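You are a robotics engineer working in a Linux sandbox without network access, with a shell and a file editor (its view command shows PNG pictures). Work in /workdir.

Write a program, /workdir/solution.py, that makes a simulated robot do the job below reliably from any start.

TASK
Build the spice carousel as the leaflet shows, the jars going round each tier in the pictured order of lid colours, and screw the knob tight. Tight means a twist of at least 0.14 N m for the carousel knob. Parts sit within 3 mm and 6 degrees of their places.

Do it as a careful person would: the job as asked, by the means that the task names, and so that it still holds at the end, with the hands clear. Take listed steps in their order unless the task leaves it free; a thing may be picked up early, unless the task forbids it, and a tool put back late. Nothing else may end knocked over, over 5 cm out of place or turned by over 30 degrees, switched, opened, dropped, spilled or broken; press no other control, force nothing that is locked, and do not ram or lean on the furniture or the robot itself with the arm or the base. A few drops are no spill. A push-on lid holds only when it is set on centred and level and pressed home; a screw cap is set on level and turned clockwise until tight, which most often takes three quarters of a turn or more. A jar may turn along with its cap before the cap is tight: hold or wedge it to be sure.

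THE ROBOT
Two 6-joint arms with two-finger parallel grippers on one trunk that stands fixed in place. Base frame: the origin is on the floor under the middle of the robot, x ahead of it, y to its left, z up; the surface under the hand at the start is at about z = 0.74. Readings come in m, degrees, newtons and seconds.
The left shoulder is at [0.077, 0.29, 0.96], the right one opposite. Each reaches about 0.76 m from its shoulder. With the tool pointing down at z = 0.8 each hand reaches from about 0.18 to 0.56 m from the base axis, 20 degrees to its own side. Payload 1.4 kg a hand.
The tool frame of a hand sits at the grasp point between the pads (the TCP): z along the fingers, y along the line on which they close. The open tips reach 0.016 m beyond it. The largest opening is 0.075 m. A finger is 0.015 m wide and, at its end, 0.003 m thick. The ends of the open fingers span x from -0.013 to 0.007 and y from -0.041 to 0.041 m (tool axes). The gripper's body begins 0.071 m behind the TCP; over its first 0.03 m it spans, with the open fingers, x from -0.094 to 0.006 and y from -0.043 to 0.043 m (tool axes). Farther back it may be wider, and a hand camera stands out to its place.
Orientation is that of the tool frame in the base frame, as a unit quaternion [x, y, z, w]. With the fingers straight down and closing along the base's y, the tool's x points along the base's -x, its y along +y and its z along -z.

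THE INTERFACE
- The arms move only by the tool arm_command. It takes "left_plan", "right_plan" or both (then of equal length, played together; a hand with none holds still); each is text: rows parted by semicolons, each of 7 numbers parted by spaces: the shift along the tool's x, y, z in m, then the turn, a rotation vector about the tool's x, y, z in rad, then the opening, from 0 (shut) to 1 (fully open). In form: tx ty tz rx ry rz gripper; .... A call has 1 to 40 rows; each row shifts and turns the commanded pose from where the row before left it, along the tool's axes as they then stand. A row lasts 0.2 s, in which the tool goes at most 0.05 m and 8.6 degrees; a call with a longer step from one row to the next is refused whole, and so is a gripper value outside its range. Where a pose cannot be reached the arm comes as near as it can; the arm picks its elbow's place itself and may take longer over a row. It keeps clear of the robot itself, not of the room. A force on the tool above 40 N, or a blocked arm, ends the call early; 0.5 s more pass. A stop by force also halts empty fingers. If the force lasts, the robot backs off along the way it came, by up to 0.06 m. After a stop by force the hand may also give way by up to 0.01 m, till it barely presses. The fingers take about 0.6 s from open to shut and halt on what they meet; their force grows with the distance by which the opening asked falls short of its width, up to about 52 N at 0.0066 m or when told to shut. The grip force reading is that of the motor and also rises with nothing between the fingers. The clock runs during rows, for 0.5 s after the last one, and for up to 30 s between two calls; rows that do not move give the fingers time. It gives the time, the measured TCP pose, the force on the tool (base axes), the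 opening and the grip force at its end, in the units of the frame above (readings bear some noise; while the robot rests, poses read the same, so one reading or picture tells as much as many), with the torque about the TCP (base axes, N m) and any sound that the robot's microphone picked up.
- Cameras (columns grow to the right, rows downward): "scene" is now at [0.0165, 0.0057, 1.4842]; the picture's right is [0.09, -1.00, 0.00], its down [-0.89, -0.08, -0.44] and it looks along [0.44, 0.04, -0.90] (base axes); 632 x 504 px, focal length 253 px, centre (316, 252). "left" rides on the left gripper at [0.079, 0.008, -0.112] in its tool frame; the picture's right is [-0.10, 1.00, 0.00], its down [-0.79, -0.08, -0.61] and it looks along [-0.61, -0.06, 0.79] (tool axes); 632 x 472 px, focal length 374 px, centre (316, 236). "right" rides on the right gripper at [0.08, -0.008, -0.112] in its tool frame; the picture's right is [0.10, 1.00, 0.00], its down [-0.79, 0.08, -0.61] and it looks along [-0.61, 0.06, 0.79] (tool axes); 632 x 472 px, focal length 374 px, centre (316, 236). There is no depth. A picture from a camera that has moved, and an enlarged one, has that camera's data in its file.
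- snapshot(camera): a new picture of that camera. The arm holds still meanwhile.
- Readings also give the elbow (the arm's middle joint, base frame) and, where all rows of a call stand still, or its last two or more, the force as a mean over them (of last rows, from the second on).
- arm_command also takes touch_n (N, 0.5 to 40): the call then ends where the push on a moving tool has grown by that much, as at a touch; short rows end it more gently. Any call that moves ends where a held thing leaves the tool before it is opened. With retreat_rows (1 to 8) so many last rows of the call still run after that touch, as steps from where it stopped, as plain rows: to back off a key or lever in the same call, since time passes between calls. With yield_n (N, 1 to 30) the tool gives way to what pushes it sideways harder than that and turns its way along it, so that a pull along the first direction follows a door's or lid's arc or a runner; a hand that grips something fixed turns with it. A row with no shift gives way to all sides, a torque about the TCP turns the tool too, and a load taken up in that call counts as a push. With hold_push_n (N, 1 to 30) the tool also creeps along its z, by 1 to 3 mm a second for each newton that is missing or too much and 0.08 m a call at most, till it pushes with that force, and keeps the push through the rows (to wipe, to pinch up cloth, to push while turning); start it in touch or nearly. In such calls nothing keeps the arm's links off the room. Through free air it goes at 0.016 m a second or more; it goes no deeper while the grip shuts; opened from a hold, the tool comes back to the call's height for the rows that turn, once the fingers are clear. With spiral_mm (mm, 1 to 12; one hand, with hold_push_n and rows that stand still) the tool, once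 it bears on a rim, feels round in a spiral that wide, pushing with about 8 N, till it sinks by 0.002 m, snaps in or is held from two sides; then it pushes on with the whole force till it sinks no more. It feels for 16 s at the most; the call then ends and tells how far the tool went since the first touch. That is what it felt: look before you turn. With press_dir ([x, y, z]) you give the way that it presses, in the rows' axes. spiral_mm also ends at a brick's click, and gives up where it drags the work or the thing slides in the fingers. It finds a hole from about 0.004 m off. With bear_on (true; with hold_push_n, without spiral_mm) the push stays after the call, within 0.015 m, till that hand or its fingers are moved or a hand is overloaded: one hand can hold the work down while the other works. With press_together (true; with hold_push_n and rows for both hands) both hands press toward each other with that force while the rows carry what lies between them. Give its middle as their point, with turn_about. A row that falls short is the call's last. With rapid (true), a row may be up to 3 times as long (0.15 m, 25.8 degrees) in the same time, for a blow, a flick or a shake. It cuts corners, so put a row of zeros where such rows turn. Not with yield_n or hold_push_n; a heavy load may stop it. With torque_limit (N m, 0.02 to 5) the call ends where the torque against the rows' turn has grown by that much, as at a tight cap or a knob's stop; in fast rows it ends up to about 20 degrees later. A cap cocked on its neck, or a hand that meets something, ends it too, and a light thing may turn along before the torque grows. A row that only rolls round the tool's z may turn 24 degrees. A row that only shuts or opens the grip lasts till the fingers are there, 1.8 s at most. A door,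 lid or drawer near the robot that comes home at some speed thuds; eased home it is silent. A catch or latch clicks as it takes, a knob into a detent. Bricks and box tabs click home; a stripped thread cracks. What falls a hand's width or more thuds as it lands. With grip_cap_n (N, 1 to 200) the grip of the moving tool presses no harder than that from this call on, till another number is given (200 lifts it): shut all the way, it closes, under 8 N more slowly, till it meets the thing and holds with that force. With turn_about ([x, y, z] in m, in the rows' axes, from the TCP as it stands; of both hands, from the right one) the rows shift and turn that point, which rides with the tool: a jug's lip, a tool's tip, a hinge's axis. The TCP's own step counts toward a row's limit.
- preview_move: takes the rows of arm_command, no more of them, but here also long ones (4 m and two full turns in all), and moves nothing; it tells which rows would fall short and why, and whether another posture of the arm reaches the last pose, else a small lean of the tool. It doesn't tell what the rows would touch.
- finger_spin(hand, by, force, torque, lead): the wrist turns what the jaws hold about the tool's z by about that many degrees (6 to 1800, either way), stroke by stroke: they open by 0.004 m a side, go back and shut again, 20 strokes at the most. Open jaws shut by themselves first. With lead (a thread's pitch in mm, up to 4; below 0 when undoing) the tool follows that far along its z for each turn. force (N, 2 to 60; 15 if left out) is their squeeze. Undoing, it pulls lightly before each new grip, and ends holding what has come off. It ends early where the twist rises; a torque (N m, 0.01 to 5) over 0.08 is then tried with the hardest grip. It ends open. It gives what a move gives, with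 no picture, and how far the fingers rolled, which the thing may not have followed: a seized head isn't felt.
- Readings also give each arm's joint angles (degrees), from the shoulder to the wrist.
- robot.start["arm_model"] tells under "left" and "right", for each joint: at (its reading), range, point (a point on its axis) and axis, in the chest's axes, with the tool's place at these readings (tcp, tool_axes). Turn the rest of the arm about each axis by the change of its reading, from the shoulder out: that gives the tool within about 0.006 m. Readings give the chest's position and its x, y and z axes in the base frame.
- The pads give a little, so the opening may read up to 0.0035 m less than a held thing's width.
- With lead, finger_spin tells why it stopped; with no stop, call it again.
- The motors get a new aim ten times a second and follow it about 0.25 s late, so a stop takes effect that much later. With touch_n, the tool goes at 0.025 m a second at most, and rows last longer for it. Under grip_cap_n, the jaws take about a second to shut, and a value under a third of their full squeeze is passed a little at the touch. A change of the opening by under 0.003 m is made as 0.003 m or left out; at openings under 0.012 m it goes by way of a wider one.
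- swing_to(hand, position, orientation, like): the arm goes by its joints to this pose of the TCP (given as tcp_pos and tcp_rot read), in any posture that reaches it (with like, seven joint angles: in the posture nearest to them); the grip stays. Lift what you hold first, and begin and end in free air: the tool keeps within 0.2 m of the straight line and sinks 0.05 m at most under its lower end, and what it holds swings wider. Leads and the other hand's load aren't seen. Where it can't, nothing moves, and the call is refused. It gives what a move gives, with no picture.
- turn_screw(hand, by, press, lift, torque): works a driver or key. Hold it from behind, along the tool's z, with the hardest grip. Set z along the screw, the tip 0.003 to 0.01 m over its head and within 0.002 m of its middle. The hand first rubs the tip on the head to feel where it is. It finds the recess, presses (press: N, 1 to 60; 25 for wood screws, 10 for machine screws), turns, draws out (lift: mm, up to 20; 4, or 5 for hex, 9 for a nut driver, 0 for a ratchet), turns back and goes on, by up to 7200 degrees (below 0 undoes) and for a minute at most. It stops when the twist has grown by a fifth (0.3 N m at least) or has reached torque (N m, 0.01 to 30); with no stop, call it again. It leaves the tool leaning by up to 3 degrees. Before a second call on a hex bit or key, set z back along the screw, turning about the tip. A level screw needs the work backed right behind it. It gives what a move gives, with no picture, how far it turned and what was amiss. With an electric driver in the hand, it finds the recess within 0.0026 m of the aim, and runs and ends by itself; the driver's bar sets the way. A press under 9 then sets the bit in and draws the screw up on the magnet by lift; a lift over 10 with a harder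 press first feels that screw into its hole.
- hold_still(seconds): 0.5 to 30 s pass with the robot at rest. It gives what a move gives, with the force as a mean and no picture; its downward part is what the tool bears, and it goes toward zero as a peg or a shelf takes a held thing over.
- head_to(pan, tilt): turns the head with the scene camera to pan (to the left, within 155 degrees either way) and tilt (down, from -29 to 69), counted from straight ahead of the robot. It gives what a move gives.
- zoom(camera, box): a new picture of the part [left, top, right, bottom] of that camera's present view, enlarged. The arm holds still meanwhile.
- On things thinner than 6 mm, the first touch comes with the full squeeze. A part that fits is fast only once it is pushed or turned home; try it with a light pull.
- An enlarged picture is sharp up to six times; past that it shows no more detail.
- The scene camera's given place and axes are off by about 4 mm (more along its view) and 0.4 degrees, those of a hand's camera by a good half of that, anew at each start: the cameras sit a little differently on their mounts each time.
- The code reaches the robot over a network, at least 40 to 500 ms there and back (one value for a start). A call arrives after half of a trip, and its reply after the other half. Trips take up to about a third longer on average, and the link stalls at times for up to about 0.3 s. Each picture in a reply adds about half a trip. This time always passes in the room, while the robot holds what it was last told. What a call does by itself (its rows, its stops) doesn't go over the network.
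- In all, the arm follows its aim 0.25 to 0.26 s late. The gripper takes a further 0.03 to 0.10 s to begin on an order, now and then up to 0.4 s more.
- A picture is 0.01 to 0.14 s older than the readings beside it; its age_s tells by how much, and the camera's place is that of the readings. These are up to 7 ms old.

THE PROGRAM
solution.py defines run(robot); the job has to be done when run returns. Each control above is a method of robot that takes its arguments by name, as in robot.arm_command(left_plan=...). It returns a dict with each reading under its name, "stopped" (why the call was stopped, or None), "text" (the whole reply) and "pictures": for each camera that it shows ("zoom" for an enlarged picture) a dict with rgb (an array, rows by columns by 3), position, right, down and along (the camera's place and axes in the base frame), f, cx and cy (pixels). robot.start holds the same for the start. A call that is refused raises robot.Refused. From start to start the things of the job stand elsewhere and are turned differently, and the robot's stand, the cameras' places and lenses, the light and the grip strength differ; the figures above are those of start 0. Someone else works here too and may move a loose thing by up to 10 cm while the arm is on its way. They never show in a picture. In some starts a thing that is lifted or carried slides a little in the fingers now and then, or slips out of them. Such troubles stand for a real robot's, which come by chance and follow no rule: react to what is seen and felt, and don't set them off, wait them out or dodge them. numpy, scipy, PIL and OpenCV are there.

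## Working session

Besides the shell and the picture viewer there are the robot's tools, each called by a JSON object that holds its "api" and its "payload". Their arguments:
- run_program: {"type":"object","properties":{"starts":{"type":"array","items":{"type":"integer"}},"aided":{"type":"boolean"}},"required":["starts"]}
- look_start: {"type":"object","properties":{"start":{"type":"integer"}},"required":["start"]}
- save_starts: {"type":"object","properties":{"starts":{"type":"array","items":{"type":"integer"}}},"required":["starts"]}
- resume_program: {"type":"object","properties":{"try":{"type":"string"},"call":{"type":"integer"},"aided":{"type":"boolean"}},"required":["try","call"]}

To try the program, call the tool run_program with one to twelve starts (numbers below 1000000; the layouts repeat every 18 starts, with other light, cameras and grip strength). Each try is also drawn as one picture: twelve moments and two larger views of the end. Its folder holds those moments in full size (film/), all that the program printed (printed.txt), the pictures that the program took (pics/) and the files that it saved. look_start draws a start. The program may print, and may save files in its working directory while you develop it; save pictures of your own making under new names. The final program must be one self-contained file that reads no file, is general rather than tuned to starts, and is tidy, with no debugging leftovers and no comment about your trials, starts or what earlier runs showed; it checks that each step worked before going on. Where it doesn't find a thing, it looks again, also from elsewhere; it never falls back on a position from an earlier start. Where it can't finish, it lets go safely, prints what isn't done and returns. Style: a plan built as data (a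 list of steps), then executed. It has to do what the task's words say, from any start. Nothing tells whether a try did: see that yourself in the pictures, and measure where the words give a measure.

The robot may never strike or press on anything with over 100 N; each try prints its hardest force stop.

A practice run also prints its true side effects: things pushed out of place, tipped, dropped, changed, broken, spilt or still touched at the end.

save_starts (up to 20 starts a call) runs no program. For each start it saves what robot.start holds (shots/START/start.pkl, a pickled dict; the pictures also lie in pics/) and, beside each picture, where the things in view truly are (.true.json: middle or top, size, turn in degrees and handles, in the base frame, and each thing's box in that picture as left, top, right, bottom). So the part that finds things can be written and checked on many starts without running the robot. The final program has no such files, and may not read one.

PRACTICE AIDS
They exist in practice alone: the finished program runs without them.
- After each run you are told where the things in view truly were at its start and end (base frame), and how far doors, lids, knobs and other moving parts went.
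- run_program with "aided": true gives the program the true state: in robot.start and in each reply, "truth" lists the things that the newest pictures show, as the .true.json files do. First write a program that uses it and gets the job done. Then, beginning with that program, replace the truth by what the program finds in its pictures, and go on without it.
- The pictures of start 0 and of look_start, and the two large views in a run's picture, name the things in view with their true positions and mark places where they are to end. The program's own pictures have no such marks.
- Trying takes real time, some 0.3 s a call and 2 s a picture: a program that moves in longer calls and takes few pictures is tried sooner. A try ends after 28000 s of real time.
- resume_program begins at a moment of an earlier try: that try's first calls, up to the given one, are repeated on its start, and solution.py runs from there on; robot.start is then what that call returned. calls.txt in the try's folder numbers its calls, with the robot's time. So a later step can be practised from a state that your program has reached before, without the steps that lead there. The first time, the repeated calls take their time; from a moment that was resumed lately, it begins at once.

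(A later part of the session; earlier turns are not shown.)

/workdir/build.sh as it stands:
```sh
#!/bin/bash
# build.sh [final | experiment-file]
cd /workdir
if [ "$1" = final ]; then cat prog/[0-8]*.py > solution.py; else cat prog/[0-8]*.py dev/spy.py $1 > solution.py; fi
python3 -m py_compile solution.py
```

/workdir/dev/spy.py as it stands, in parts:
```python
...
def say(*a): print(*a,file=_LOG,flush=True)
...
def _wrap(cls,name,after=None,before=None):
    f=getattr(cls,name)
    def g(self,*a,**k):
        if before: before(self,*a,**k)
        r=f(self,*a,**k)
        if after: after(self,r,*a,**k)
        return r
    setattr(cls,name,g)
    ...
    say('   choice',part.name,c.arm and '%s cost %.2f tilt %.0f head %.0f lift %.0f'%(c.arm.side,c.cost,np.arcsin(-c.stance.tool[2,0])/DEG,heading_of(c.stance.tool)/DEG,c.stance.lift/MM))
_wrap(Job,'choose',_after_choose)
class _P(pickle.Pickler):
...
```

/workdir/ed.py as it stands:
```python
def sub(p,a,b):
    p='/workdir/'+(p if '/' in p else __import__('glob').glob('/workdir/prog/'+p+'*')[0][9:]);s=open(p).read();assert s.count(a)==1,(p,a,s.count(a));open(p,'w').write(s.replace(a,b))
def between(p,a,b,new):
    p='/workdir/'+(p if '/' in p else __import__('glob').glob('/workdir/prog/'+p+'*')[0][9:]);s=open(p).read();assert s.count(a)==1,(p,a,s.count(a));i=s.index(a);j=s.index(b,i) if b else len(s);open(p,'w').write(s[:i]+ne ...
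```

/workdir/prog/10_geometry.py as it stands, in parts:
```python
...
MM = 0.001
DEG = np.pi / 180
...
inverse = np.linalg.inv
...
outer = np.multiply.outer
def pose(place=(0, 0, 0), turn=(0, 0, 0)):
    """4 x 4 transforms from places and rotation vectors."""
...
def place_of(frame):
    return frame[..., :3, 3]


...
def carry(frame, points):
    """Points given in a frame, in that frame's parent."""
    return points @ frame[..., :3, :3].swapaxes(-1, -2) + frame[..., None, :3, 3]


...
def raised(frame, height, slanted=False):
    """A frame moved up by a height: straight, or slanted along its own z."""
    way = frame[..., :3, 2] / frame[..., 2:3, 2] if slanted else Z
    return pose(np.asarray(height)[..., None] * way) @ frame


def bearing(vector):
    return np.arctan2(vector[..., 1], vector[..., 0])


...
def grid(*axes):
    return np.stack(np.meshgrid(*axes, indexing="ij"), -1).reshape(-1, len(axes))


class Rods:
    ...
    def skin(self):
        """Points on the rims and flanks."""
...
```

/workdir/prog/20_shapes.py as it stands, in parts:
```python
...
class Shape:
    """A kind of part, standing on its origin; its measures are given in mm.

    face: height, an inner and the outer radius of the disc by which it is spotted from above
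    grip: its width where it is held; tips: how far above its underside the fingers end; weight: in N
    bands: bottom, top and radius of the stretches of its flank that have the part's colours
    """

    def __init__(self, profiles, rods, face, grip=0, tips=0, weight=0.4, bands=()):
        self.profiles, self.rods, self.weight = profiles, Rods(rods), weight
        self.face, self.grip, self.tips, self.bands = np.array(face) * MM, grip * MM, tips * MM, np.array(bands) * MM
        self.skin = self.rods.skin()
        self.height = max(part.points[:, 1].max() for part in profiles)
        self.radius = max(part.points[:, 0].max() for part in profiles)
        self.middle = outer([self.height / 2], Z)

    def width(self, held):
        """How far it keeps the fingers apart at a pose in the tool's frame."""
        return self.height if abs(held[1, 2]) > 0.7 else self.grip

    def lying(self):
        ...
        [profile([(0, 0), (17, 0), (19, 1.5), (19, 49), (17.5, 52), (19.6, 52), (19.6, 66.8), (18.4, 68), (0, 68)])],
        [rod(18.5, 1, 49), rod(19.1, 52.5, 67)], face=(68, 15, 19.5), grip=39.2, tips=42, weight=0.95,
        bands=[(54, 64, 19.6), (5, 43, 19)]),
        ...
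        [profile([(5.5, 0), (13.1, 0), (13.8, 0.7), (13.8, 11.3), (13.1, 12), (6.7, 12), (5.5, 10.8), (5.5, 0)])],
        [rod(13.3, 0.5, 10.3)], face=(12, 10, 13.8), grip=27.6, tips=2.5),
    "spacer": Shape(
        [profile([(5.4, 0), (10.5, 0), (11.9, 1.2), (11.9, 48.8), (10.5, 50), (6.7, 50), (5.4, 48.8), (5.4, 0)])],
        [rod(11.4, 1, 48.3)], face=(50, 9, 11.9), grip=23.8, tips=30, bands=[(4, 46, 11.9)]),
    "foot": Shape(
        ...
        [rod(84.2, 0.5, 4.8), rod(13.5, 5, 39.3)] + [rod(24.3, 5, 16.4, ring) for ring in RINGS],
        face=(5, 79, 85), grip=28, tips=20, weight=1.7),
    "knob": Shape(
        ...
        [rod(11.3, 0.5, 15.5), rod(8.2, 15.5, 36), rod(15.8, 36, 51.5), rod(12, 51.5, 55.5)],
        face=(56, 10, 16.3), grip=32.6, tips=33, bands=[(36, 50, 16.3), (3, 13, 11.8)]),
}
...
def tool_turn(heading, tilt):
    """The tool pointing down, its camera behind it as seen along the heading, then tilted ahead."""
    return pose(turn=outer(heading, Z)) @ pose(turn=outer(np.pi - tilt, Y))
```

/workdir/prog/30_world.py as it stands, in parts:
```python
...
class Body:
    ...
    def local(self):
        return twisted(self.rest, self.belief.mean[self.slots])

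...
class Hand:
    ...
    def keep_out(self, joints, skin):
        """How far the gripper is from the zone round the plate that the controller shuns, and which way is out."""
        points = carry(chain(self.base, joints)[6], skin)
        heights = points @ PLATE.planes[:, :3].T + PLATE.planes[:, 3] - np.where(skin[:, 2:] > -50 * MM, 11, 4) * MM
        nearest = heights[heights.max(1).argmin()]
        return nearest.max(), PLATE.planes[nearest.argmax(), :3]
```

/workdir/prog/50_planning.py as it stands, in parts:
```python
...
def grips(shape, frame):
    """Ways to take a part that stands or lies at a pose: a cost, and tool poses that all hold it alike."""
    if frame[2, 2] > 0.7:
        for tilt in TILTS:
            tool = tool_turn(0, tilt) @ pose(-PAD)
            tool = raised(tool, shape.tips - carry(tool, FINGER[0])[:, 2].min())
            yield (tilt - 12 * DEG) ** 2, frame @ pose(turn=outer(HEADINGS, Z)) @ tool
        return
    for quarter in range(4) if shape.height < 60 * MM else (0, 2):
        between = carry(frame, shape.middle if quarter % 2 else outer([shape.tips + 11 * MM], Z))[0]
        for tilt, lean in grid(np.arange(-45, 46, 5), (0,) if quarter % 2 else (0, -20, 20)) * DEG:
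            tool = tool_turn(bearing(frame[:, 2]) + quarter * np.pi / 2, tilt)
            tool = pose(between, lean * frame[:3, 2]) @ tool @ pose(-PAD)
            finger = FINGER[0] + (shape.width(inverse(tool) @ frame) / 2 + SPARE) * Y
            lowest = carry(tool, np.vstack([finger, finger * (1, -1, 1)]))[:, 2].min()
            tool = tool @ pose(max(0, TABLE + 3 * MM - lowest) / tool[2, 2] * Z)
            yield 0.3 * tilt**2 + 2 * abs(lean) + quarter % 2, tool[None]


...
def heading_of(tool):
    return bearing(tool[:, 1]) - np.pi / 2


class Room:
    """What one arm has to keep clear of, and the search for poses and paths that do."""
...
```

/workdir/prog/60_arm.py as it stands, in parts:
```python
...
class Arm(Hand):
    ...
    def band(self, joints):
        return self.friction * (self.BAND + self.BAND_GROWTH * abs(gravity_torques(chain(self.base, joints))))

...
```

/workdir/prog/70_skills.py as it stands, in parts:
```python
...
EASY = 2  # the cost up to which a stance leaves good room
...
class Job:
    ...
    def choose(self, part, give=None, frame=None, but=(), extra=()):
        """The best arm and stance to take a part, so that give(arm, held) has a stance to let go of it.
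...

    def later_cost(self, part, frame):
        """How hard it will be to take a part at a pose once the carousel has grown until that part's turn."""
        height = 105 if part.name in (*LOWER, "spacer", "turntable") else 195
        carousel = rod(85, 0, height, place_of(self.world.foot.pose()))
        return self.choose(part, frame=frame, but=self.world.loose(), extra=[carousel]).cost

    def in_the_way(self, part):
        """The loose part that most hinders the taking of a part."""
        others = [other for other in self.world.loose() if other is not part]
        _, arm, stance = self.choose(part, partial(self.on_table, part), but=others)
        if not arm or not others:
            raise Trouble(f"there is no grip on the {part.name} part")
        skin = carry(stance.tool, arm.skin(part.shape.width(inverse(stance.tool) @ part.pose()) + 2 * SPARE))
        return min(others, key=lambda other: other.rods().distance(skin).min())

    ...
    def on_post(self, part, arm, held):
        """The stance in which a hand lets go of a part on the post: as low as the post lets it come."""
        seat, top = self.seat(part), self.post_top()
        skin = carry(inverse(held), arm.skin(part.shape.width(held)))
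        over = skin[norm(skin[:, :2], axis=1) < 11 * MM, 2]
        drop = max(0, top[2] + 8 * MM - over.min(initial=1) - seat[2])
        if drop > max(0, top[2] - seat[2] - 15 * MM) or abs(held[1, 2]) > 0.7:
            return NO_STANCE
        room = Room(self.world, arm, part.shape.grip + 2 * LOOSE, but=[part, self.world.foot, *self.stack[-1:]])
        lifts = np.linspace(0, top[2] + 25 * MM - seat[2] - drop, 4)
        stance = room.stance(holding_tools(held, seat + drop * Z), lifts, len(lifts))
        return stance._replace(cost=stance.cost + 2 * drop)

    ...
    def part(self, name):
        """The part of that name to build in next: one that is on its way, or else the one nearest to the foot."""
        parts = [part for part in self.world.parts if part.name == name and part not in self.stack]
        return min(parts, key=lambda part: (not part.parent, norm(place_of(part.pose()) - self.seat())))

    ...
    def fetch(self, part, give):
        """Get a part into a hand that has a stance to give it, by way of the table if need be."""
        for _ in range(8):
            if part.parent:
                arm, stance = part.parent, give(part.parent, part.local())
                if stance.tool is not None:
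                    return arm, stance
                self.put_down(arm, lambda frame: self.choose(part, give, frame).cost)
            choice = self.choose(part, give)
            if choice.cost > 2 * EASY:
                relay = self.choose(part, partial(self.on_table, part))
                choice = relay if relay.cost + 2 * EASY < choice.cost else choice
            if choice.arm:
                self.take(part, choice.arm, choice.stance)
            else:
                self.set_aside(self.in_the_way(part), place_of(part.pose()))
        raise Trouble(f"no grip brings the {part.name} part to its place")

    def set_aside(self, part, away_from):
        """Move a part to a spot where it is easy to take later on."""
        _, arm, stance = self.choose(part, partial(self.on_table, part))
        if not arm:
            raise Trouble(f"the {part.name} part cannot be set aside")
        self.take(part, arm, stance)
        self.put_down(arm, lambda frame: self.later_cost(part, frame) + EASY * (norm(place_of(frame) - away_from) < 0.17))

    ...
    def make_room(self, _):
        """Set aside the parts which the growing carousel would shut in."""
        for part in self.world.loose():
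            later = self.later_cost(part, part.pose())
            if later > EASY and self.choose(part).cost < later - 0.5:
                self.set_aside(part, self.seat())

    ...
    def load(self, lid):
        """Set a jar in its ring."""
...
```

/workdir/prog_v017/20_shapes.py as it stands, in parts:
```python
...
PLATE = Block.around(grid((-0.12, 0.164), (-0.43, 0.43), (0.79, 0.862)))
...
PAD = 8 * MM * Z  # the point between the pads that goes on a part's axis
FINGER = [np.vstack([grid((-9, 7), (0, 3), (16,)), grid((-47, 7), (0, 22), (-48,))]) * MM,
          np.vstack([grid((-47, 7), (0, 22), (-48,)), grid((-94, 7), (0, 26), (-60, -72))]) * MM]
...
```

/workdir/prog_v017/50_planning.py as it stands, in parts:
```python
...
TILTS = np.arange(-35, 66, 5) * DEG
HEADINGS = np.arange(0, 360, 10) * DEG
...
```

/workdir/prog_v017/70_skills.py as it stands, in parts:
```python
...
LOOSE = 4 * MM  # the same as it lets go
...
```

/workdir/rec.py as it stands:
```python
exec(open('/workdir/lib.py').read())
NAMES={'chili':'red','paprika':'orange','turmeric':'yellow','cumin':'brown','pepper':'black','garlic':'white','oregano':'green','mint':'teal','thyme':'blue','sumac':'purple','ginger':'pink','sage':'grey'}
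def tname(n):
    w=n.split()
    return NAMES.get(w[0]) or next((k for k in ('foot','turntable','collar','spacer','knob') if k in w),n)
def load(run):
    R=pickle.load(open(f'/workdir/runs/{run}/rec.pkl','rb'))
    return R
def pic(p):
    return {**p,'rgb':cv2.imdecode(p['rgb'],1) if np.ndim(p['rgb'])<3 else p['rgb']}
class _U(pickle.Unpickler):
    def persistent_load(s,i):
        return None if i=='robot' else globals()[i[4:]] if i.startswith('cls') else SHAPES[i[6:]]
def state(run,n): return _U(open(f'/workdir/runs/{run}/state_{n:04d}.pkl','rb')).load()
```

```bash
cd /workdir; cat > /tmp/e6.py <<'EOF'
from ed import *
sub('30','''        heights = points @ PLATE.planes[:, :3].T + PLATE.planes[:, 3] - np.where(skin[:, 2:] > -50 * MM, 11, 4) * MM
''','''        margins = np.interp(skin[:, 2:], np.array([-80, -72, -45, -30]) * MM, np.array([3, 10, 10, 7]) * MM)
        heights = points @ PLATE.planes[:, :3].T + PLATE.planes[:, 3] - margins
''')
sub('20','''tips: how far above its underside the fingers end; weight: in N''','''tips: how far above its underside the fingers may end; weight: in N''')
sub('20','grip=0, tips=0, weight','grip=0, tips=(), weight')
sub('20','''        self.face, self.grip, self.tips, self.bands = np.array(face) * MM, grip * MM, tips * MM, np.array(bands) * MM
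''','''        self.face, self.grip, self.tips, self.bands = (np.array(x) * MM for x in (face, grip, tips, bands))
''')
sub('20','tips=42,','tips=(42, 18),');sub('20','tips=2.5)','tips=(2.5,))');sub('20','tips=30, bands=[(4, 46','tips=(30, 10), bands=[(4, 46');sub('20','tips=20,','tips=(20,),');sub('20','tips=33,','tips=(33,),')
sub('20','''        return self.height if abs(held[1, 2]) > 0.7 else self.grip
''','''        if abs(held[1, 2]) > 0.7:
            return self.height
        level = carry(inverse(held), PAD[None])[0, 2]
        return 2 * self.bands[-1, 2] if len(self.bands) and level < self.height / 3 else self.grip
''')
between('50','    if frame[2, 2] > 0.7:\n','            tool = tool_turn(bearing(frame[:, 2])','''    if frame[2, 2] > 0.7:
        for tips, tilt in grid(shape.tips, TILTS):
            tool = tool_turn(0, tilt) @ pose(-PAD)
            tool = raised(tool, tips - carry(tool, FINGER[0])[:, 2].min())
            yield (tilt - 12 * DEG) ** 2 + (tips < shape.tips[0]), frame @ pose(turn=outer(HEADINGS, Z)) @ tool
        return
    holds = [(rank, quarter, band[:2].mean()) for rank, band in enumerate(shape.bands) for quarter in (0, 2)]
    holds += [(1, quarter, shape.height / 2) for quarter in (1, 3) if shape.height < 60 * MM]
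    for rank, quarter, level in holds:
        between = carry(frame, outer([level], Z))[0]
        for tilt, lean in grid(np.arange(-45, 46, 5), (0,) if quarter % 2 else (0, -20, 20)) * DEG:
''')
sub('50','2 * abs(lean) + quarter % 2,','2 * abs(lean) + rank,')
sub('70','room = Room(self.world, arm, part.shape.grip + 2 * LOOSE, but=[part, self.world.foot','room = Room(self.world, arm, part.shape.width(held) + 2 * LOOSE, but=[part, self.world.foot')
EOF
python3 /tmp/e6.py; (timeout 570 python3 t17.py 0,1,2,3,4 1 6 > /tmp/a.txt 2>&1 & timeout 570 python3 t17.py 100,101,102 1 11 17 9 > /tmp/b.txt 2>&1; wait); cat /tmp/a.txt /tmp/b.txt
```

```text
1 | 0 | 69s | carousel  16s:  | knob [ 0.191 -0.225] 13s: put lying [ 0.41 -0.36]
6 | 0 | 48s
1 | 1 | 65s | carousel  16s:  | knob [ 0.191 -0.225] 11s: put lying [ 0.41 -0.36]
6 | 1 | 59s
1 | 2 | 62s | carousel  16s:  | knob [ 0.191 -0.225] 11s: put lying [ 0.41 -0.36]
6 | 2 | 49s
1 | 3 | 60s | knob [ 0.191 -0.225] 12s: put lying [ 0.41 -0.36]
6 | 3 | 55s
1 | 4 | 48s | knob [ 0.191 -0.225] 9s: put lying [ 0.41 -0.36]
6 | 4 | 40s
1 | 100 | 87s | carousel  37s: grey l 0.1 t0 h3 l90, put standing [0.5  0.24], teal l 0.1 t10 h-6 l90, put standing [0.35 0.33] | spacer [ 0.18  -0.198] 15s: spacer l 2.9 t-20 h25 l30
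11 | 100 | 58s | green [ 0.28  -0.079] 9s: path 3s
17 | 100 | 62s | carousel  24s: knob r 0.9 t32 h-226 l30, path 3s, put standing [ 0.35 -0.26]
9 | 100 | 56s
1 | 101 | 71s | carousel  27s: knob r 0.4 t-15 h1 l90, put lying [ 0.5  -0.21] | purple [ 0.18  -0.198] 8s: purple r 2.3 t-10 h4 l90
11 | 101 | 53s
17 | 101 | 54s | carousel  13s: knob r 0.6 t-25 h-50 l90, put standing [ 0.35 -0.26]
9 | 101 | 47s
1 | 102 | 79s | carousel  30s: knob r 0.5 t10 h58 l90, put lying [ 0.5  -0.21], grey r 0.5 t-5 h-7 l90, put standing [ 0.44 -0.18] | purple [ 0.18  -0.198] 29s: green r 0.1 t25 h70 l90, put standing [ 0.41 -0.36], put standing [ 0.26 -0.18]
```

```bash
cd /workdir; python3 - <<'EOF'
from ed import *
sub('70','''            if later > EASY and self.choose(part).cost < later - 0.5:
''','''            if later > EASY and self.choose(part).cost < later - 0.5 and self.relay(part).arm:
''')
sub('70','''    def later_cost(''','''    def relay(self, part, but=()):
        """The best way to take a part so that it can be put on the table again."""
        return self.choose(part, partial(self.on_table, part), but=but)

    def later_cost(''')
sub('70','self.choose(part, partial(self.on_table, part), but=others)','self.relay(part, but=others)')
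sub('70','relay = self.choose(part, partial(self.on_table, part))','relay = self.relay(part)')
sub('70','_, arm, stance = self.choose(part, partial(self.on_table, part))','_, arm, stance = self.relay(part)')
sub('dev/spy.py',"_wrap(Job,'choose',_after_choose)","""def _before_take(job,part,arm,st):
    _S['part']=part
    say('   choice',part.name,'%s cost %.2f tilt %.0f head %.0f lift %.0f slant %d'%(arm.side,st.cost,np.arcsin(-st.tool[2,0])/DEG,heading_of(st.tool)/DEG,st.lift/MM,st.slanted),'at',place_of(part.pose())/MM)
_wrap(Job,'take',before=_before_take)
_wrap(Job,'bring',before=lambda job,arm,st,*a,**k:say('   bring cost %.2f tilt %.0f head %.0f lift %.0f'%(st.cost,np.arcsin(-st.tool[2,0])/DEG,heading_of(st.tool)/DEG,st.lift/MM),'to',place_of(st.tool@arm.load.local())/MM))""")
EOF
./build.sh; df -h /workdir | tail -1; du -sh runs
```

```text
/dev/vda        252G  3.0G   79G   4% /
1.4G	runs
```

{"api": "run_program", "payload": {"starts": [1,4,13], "aided": true}}

```text
start 1: the program ran to its end; ended at 1513 s after 615 calls; force stops 0; side effects: none; picture: runs/022_start1/film.png
truly, at the start (base frame, m): carousel foot middle [0.348, -0.007, 0.834], turned -93.0 degrees; jar turntable middle [0.468, 0.434, 0.76], turned -74.0 degrees; brass collar middle [0.268, 0.201, 0.746], turned -71.0 degrees; jar turntable middle [0.394, -0.387, 0.76], turned -69.0 degrees; brass collar middle [0.266, 0.13, 0.746], turned -100.0 degrees; spacer tube middle [0.358, 0.169, 0.765], turned 48.0 degrees; chili jar middle [0.195, 0.03, 0.774], turned -75.0 degrees; paprika jar middle [0.487, -0.053, 0.774], turned 133.0 degrees; turmeric jar middle [0.518, 0.111, 0.774], turned 148.0 degrees; cumin jar middle [0.392, -0.128, 0.774], turned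 96.0 degrees; pepper jar middle [0.211, -0.061, 0.774], turned -158.0 degrees; garlic jar middle [0.223, 0.271, 0.774], turned 21.0 degrees; oregano jar middle [0.296, -0.146, 0.774], turned -93.0 degrees; mint jar middle [0.367, 0.252, 0.774], turned -8.0 degrees; thyme jar middle [0.301, -0.225, 0.774], turned -7.0 degrees; sumac jar middle [0.296, 0.413, 0.774], turned -140.0 degrees
truly, at the end (base frame, m): jar turntable middle [0.348, -0.007, 0.88], turned -141.0 degrees; brass collar middle [0.348, -0.007, 0.906], turned -63.0 degrees; jar turntable middle [0.348, -0.007, 0.79], turned -12.0 degrees; chili jar middle [0.337, -0.063, 0.809], turned -175.0 degrees; pepper jar middle [0.305, 0.032, 0.809], turned -59.0 degrees; garlic jar middle [0.294, -0.026, 0.809], turned -131.0 degrees; oregano jar middle [0.329, -0.059, 0.899], turned -133.0 degrees; mint jar middle [0.384, -0.052, 0.899], turned -68.0 degrees; thyme jar middle [0.406, 0.003, 0.899], turned -57.0 degrees; sumac jar middle [0.37, 0.047, 0.899], turned -131.0 degrees; ginger jar middle [0.313, 0.037, 0.899], turned -43.0 degrees; sage jar middle [0.293, -0.016, 0.899], turned 30.0 degrees; carousel knob middle [0.348, -0.006, 0.943], turned 163.0 degrees
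thread knob: the right arm was stopped: stopped in row 6 (right hand): the held thing left the tool; the commanded pose is now the measured one
The carousel is built and its knob is tight.
calls 615 t 1508.7 cpu 151

start 4: the program ran to its end; ended at 1552 s after 594 calls; force stops 0; side effects: none; picture: runs/022_start4/film.png
truly, at the start (base frame, m): carousel foot middle [0.43, -0.02, 0.834], turned -90.0 degrees; jar turntable middle [0.438, 0.395, 0.76], turned -72.0 degrees; brass collar middle [0.401, 0.166, 0.746], turned -120.0 degrees; jar turntable middle [0.465, -0.432, 0.76], turned 26.0 degrees; brass collar middle [0.325, -0.198, 0.746], turned -50.0 degrees; spacer tube middle [0.326, -0.079, 0.765], turned -2.0 degrees; chili jar middle [0.28, 0.203, 0.774], turned -103.0 degrees; paprika jar middle [0.563, -0.168, 0.774], turned -149.0 degrees; turmeric jar middle [0.396, 0.236, 0.774], turned -172.0 degrees; cumin jar middle [0.292, 0.132, 0.774], turned 94.0 degrees; pepper jar middle [0.575, -0.265, 0.774], turned 13.0 degrees; garlic jar middle [0.285, 0.303, 0.774], turned 157.0 degrees; oregano jar middle [0.45, -0.189, 0.774], turned -72.0 degrees; mint jar middle [0.637, 0.226, 0.774], turned 77.0 degrees; thyme jar middle [0.567, -0.088, 0.774], turned -145.0 degrees; sumac jar middle [0.572, -0.01, 0.774], turned -147.0 degrees
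truly, at the end (base frame, m): carousel foot middle [0.43, -0.02, 0.834], turned -90.0 degrees; jar turntable middle [0.431, -0.02, 0.88], turned -130.0 degrees; jar turntable middle [0.431, -0.02, 0.79], turned 77.0 degrees; brass collar middle [0.43, -0.02, 0.906], turned -50.0 degrees; cumin jar middle [0.415, 0.036, 0.809], turned -147.0 degrees; pepper jar middle [0.376, -0.007, 0.809], turned -28.0 degrees; garlic jar middle [0.393, -0.061, 0.809], turned -133.0 degrees; oregano jar middle [0.421, -0.076, 0.899], turned -61.0 degrees; mint jar middle [0.475, -0.058, 0.899], turned 37.0 degrees; thyme jar middle [0.485, 0.0, 0.899], turned 174.0 degrees; sumac jar middle [0.441, 0.036, 0.899], turned 145.0 degrees; ginger jar middle [0.388, 0.016, 0.899], turned -175.0 degrees; sage jar middle [0.378, -0.04, 0.899], turned -47.0 degrees; carousel knob middle [0.43, -0.02, 0.942], turned 145.0 degrees
The carousel is built and its knob is tight.
calls 594 t 1547.0 cpu 129

start 13: the program ran to its end; ended at 1636 s after 746 calls; force stops 0; side effects: none; picture: runs/022_start13/film.png
truly, at the start (base frame, m): carousel foot middle [0.539, -0.075, 0.834], turned 6.0 degrees; jar turntable middle [0.598, 0.292, 0.76], turned 137.0 degrees; brass collar middle [0.378, -0.237, 0.746], turned -40.0 degrees; jar turntable middle [0.385, -0.436, 0.76], turned -96.0 degrees; brass collar middle [0.55, 0.043, 0.746], turned 160.0 degrees; spacer tube middle [0.351, 0.131, 0.765], turned -41.0 degrees; chili jar middle [0.371, 0.074, 0.774], turned -168.0 degrees; paprika jar middle [0.576, -0.401, 0.774], turned 69.0 degrees; turmeric jar middle [0.515, 0.123, 0.774], turned 153.0 degrees; cumin jar middle [0.392, -0.089, 0.774], turned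 -102.0 degrees; pepper jar middle [0.623, -0.326, 0.774], turned 103.0 degrees; garlic jar middle [0.304, 0.245, 0.774], turned 66.0 degrees; oregano jar middle [0.534, -0.313, 0.774], turned 99.0 degrees; mint jar middle [0.375, -0.148, 0.774], turned 0.0 degrees; thyme jar middle [0.439, -0.236, 0.774], turned -74.0 degrees; sumac jar middle [0.555, -0.23, 0.774], turned -141.0 degrees
truly, at the end (base frame, m): carousel foot middle [0.539, -0.075, 0.834], turned 5.0 degrees; jar turntable middle [0.539, -0.075, 0.79], turned 97.0 degrees; brass collar middle [0.54, -0.075, 0.906], turned -6.0 degrees; jar turntable middle [0.54, -0.075, 0.88], turned -52.0 degrees; chili jar middle [0.505, -0.031, 0.809], turned -178.0 degrees; paprika jar middle [0.484, -0.082, 0.809], turned 70.0 degrees; turmeric jar middle [0.518, -0.127, 0.809], turned 124.0 degrees; oregano jar middle [0.495, -0.109, 0.899], turned 120.0 degrees; mint jar middle [0.548, -0.131, 0.899], turned 39.0 degrees; thyme jar middle [0.592, -0.096, 0.899], turned -23.0 degrees; sumac jar middle [0.585, -0.041, 0.899], turned -40.0 degrees; ginger jar middle [0.532, -0.019, 0.899], turned 12.0 degrees; sage jar middle [0.488, -0.054, 0.899], turned 32.0 degrees; carousel knob middle [0.539, -0.075, 0.942], turned 108.0 degrees
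thread turntable: the turntable part has been moved
thread turntable: the turntable part has been moved
thread turntable: the turntable did not go onto the post
load black: the left arm was stopped: stopped in row 25 (left hand): the arm was blocked; the commanded pose is now the measured one
load red: the red jar did not go into its ring
thread collar: the collar did not go onto the post
thread knob: the knob did not go onto the post
load green: the green jar did not go into its ring
The carousel is built and its knob is tight.
calls 746 t 1632.6 cpu 163
```

```bash
cd /workdir; ls; ls runs | tail -20; wc -l prog/*
```

```text
__pycache__
build.sh
dev
ed.py
exp
layouts.pkl
lib.py
mont.py
pics
prog
prog_v017
rec.py
runs
shots
solution.py
src
start0
t1.py
t10.py
t11.py
t12.py
t13.py
t14.py
t15.py
t16.py
t17.py
t2.py
t20.py
t21.py
t22.py
t23.py
t24.py
t25.py
t26.py
t27.py
t28.py
t29.py
t3.py
t30.py
t31.py
t32.py
t33.py
t34.py
t35.py
t36.py
t37.py
t38.py
t39.py
t4.py
t40.py
t41.py
t42.py
t43.py
t44.py
t45.py
t46.py
t5.py
t6.py
t7.py
t8.py
t9.py
016_start13
016_start14
016_start15
016_start16
016_start17
016_start3
016_start4
016_start5
016_start8
017_start0
017_start3
017_start5
018_start0
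018_start5
019_start5
020_start5
021_start5
022_start1
022_start13
022_start4
   37 prog/00_head.py
  145 prog/10_geometry.py
  209 prog/20_shapes.py
  204 prog/30_world.py
  268 prog/40_vision.py
  111 prog/45_scene.py
  126 prog/50_planning.py
  163 prog/60_arm.py
  530 prog/70_skills.py
   13 prog/80_run.py
 1806 total
```

```bash
cd /workdir; cat prog/00_head.py prog/60_arm.py
```

```text
"""Build the spice carousel of the leaflet.

The scene camera finds the parts. Each later picture refines one joint estimate of the parts'
poses, the cameras' mounts and the arms' own errors, by fitting the parts' outlines to its edges.
Every grip is chosen against a model of all that stands around, and every step is looked at
before the next one begins. Lengths are in metres and angles in radians, unless noted.
"""
from collections import namedtuple
from functools import partial
from itertools import islice

import cv2
import numpy as np
from scipy.linalg import block_diag
from scipy.ndimage import maximum_filter
from scipy.optimize import linear_sum_assignment
from scipy.spatial import ConvexHull
from scipy.spatial.transform import Rotation

# The jars are named by their lids, and go round each tier clockwise as seen from above.
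LOWER = ("white", "black", "brown", "yellow", "orange", "red")
UPPER = ("grey", "pink", "purple", "blue", "teal", "green")

PLAN = [
    ("make_room", "carousel"),
    ("thread", "collar"),
    ("thread", "turntable"),
    *[("load", lid) for lid in LOWER],
    ("inspect", "lower tier"),
    ("thread", "spacer"),
    ("thread", "turntable"),
    ("thread", "collar"),
    ("thread", "knob"),
    ("tighten", "knob"),
    *[("load", lid) for lid in UPPER],
    ("inspect", "upper tier"),
]

# ---------------------------------------------------------------------------- moving an arm

def posture_read(hand, reply):
    """The joints from a reply, their coarse angles refined by the tool's pose."""
    swing, shoulder, _, elbow, pitch, bend, roll = reply[f"{hand.side}_joint angles"]
    sign = hand.sign
    joints = np.array([-sign * swing, shoulder, elbow - 90, pitch - 90, sign * (bend - 90), sign * roll]) * DEG
    tool = pose(reply[f"{hand.side}_tcp_pos"], Rotation.from_quat(reply[f"{hand.side}_tcp_rot"]).as_rotvec())
    frames = chain(hand.base, joints)
    miss = np.r_[place_of(tool) - place_of(frames[6]), turn_of(tool @ inverse(frames[6]))]
    weight = 0.04 * DEG / spread(0.1, 0.05)
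    slopes = joint_twists(frames, place_of(tool)) * weight[:, None]
    return joints + np.linalg.solve(slopes.T @ slopes + np.eye(6), slopes.T @ (miss * weight))


class Arm(Hand):
    """Moves an arm whose joints stick until the aim leads them by their friction band."""

    BAND = np.array([0.5, 0.35, 0.5, 0.85, 0.75, 0.87]) * DEG
    BAND_GROWTH = np.array([0, 0.125, 0.11, 0.35, 1, 0]) * DEG  # for each N m that the joint bears
    SOFTNESS = np.repeat([0.72, 5.7], 3) * DEG  # for each N m
    SHAKE = np.array([1, 1, -1, 1, 1, 1])  # with these signs a shake moves the fingertips least

    def __init__(self, robot, world, side):
        super().__init__(world.belief, side)
        self.robot, self.world = robot, world
        self.load = None  # the part in the hand
        self.way_out = None  # among the parts: the height that the tool has to rise to first, and whether slanted
        self.friction = np.ones(6)  # of this arm, relative to the usual
        self.bias, self.asked = np.zeros(6), FULL_OPENING
        self.read(robot.start)
        self.aim = self.joints
        mount = inverse(chain(self.base, self.joints)[6]) @ camera_pose(robot.start["pictures"][side])
        self.camera = Body(world.belief, self, mount, spread(2, 0.2))
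        self.parked = np.array([72 * self.sign, -10, 10, -8, 0, 0]) * DEG

    def read(self, reply):
        self.joints, self.opening = posture_read(self, reply), reply[f"{self.side}_width"]
        self.belief.forget(self.play, self.PLAY)

    def band(self, joints):
        return self.friction * (self.BAND + self.BAND_GROWTH * abs(gravity_torques(chain(self.base, joints))))

    def droop(self, joints):
        """How far beyond their aim the joints come to rest under the arm's and the load's weight."""
        frames, weight = chain(self.base, joints), self.load.shape.weight if self.load else 0
        lift = joint_twists(frames, place_of(frames[..., 6:, :, :]))[..., 2, :]
        return self.bias + self.SOFTNESS * (0.04 * gravity_torques(frames) - weight * lift)

    def anchor(self, joints):
        """Give the motors an absolute aim, close to where they are, for the rows to count from."""
        self.aim = self.allowed(joints)
        tool = chain(self.base, self.aim)[6]
        turn = Rotation.from_matrix(tool[:3, :3]).as_quat()
        try:
            self.read(self.robot.swing_to(hand=self.side, position=place_of(tool).tolist(), orientation=turn.tolist()))
        except self.robot.Refused:
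            pass

    def allowed(self, aim):
        """The nearest aim that the controller follows without falling short."""
        gap, way = self.keep_out(aim, self.skin(max(self.opening, self.asked)))
        shifted = solve_joints(self.base, pose(-gap * way) @ chain(self.base, aim)[6]) if gap < 0 else aim
        return np.clip(aim if np.isnan(shifted).any() else shifted, LOWEST + DEG / 2, HIGHEST - DEG / 2)

    def send(self, aims, **options):
        """Play one row for each aim, or more where a row would be too long."""
        longest = spread(48, 8.3)[2:4] * (2.9 if options.get("rapid") else 1)
        rows = []
        for aim in map(self.allowed, aims):
            for count in range(2, 99):
                tools = chain(self.base, np.linspace(self.aim, aim, count))[:, 6]
                steps = inverse(tools[:-1]) @ tools[1:]
                steps = np.c_[place_of(steps), turn_of(steps)]
                if (norm(steps.reshape(-1, 2, 3), axis=2) < longest).all():
                    break
            rows += [" ".join(f"{x:.7f}" for x in (*step, self.asked / FULL_OPENING)) for step in steps]
            self.aim = aim
        for first in range(0, len(rows), 40):
            try:
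                reply = self.robot.arm_command(**{f"{self.side}_plan": ";".join(rows[first:first + 40])}, **options)
                self.read(reply)
                stop = reply["stopped"] or "out of reach" in reply["text"] and "out of reach"
            except self.robot.Refused as refusal:
                stop = str(refusal)
            if stop:
                self.anchor(self.joints)
                raise (Tight if "torque grew" in stop else Trouble)(f"the {self.side} arm was stopped: {stop}")

    def follow(self, path, pace, free=True, **options):
        """Go through postures at a pace (m for each row), each joint led by its friction band."""
        places = place_of(chain(self.base, path)[:, 6])
        steps = np.maximum(norm(np.diff(places, axis=0), axis=1), 0.25 * abs(np.diff(path, axis=0)).max(1))
        way = np.r_[0, np.cumsum(steps + 1e-9)]
        marks = way[-1] * (1 - np.cos(np.linspace(0, np.pi, 3 + int(way[-1] / pace)))) / 2
        postures = np.column_stack([np.interp(marks, way, angles) for angles in path.T])
        reached, lead, aims = path[0].copy(), np.zeros(6), postures - self.droop(postures)
        for i in range(1, len(postures)):
            ahead = postures[min(i + 1, len(postures) - 1)]
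            moving = abs(ahead - reached) > 0.15 * DEG
            lead[moving], reached[moving] = np.sign(ahead - reached)[moving], postures[i, moving]
            aims[i] += lead * self.band(postures[i])
        self.send([*aims[1:], aims[-1], aims[-1], path[-1] - self.droop(path[-1])], **options)
        if free:
            sure = lead * (path[-1] - postures[len(postures) // 2]) > 1.5 * DEG
            lag = lead * (path[-1] - self.joints) / self.band(path[-1])
            self.friction = (self.friction * (1 + 0.15 * sure * lag.clip(-1, 1))).clip(0.5, 1.8)

    def travel(self, goal):
        """Go to a posture by a way that is clear."""
        path = Room(self.world, self, max(self.opening, self.asked), self.load).path(goal)
        self.bias = np.zeros(6)
        self.belief.loosen(self.offsets, self.PLAY / 3)
        self.follow(path, 0.03)
        self.anchor(self.aim)

    def posture(self, tool):
        joints = self.solve(tool)
        if np.min(slack(joints)) < DEG:
            raise Trouble("a pose is out of reach")
        return joints

    def glide(self, tool, pace=0.012, free=True):
        """Take the tool along a straight line."""
        here = self.pose()
        twist = np.r_[place_of(tool) - place_of(here), turn_of(tool @ inverse(here))]
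        path = self.posture(twisted(here, outer(np.linspace(0, 1, 12)[1:], twist)))
        self.follow(np.vstack([self.joints, path]), pace, free)

    def dive(self, tool, slanted=False):
        """Go down among the parts."""
        self.way_out = self.pose()[2, 3], slanted
        self.glide(tool)

    def rise(self):
        """Come up from among the parts."""
        if self.way_out:
            here, (height, slanted) = self.pose(), self.way_out
            tools = raised(here, np.linspace(0, max(0, height - here[2, 3]), 9), slanted)
            reached = np.cumprod(slack(self.solve(tools)) > 1.5 * DEG).sum()
            if reached > 1:
                self.glide(tools[reached - 1])
            self.way_out = None

    def settle(self, tool, rows=16, free=True):
        """Come to a pose close by, under a fading shake of the aim that undoes the friction."""
        goal = self.posture(tool)
        band, droop = self.band(goal), self.droop(goal)
        centres = goal + outer(np.linspace(1, -1, rows).clip(0), self.joints - goal) * (not free)
        shake = np.linspace(1.55, 0.7, rows) * np.resize([1, 1, -1, -1], rows)
        self.send([*(centres - droop + outer(shake, self.SHAKE * band)), goal - droop], rapid=True)
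        if free:
            self.bias = (self.bias + 0.5 * (self.joints - goal)).clip(-band / 3, band / 3)

    def open(self, width):
        self.asked = min(width, FULL_OPENING)
        self.send([self.aim] * 3)

    def shut(self, force):
        self.asked = 0
        self.send([self.aim] * 5, grip_cap_n=force)
```

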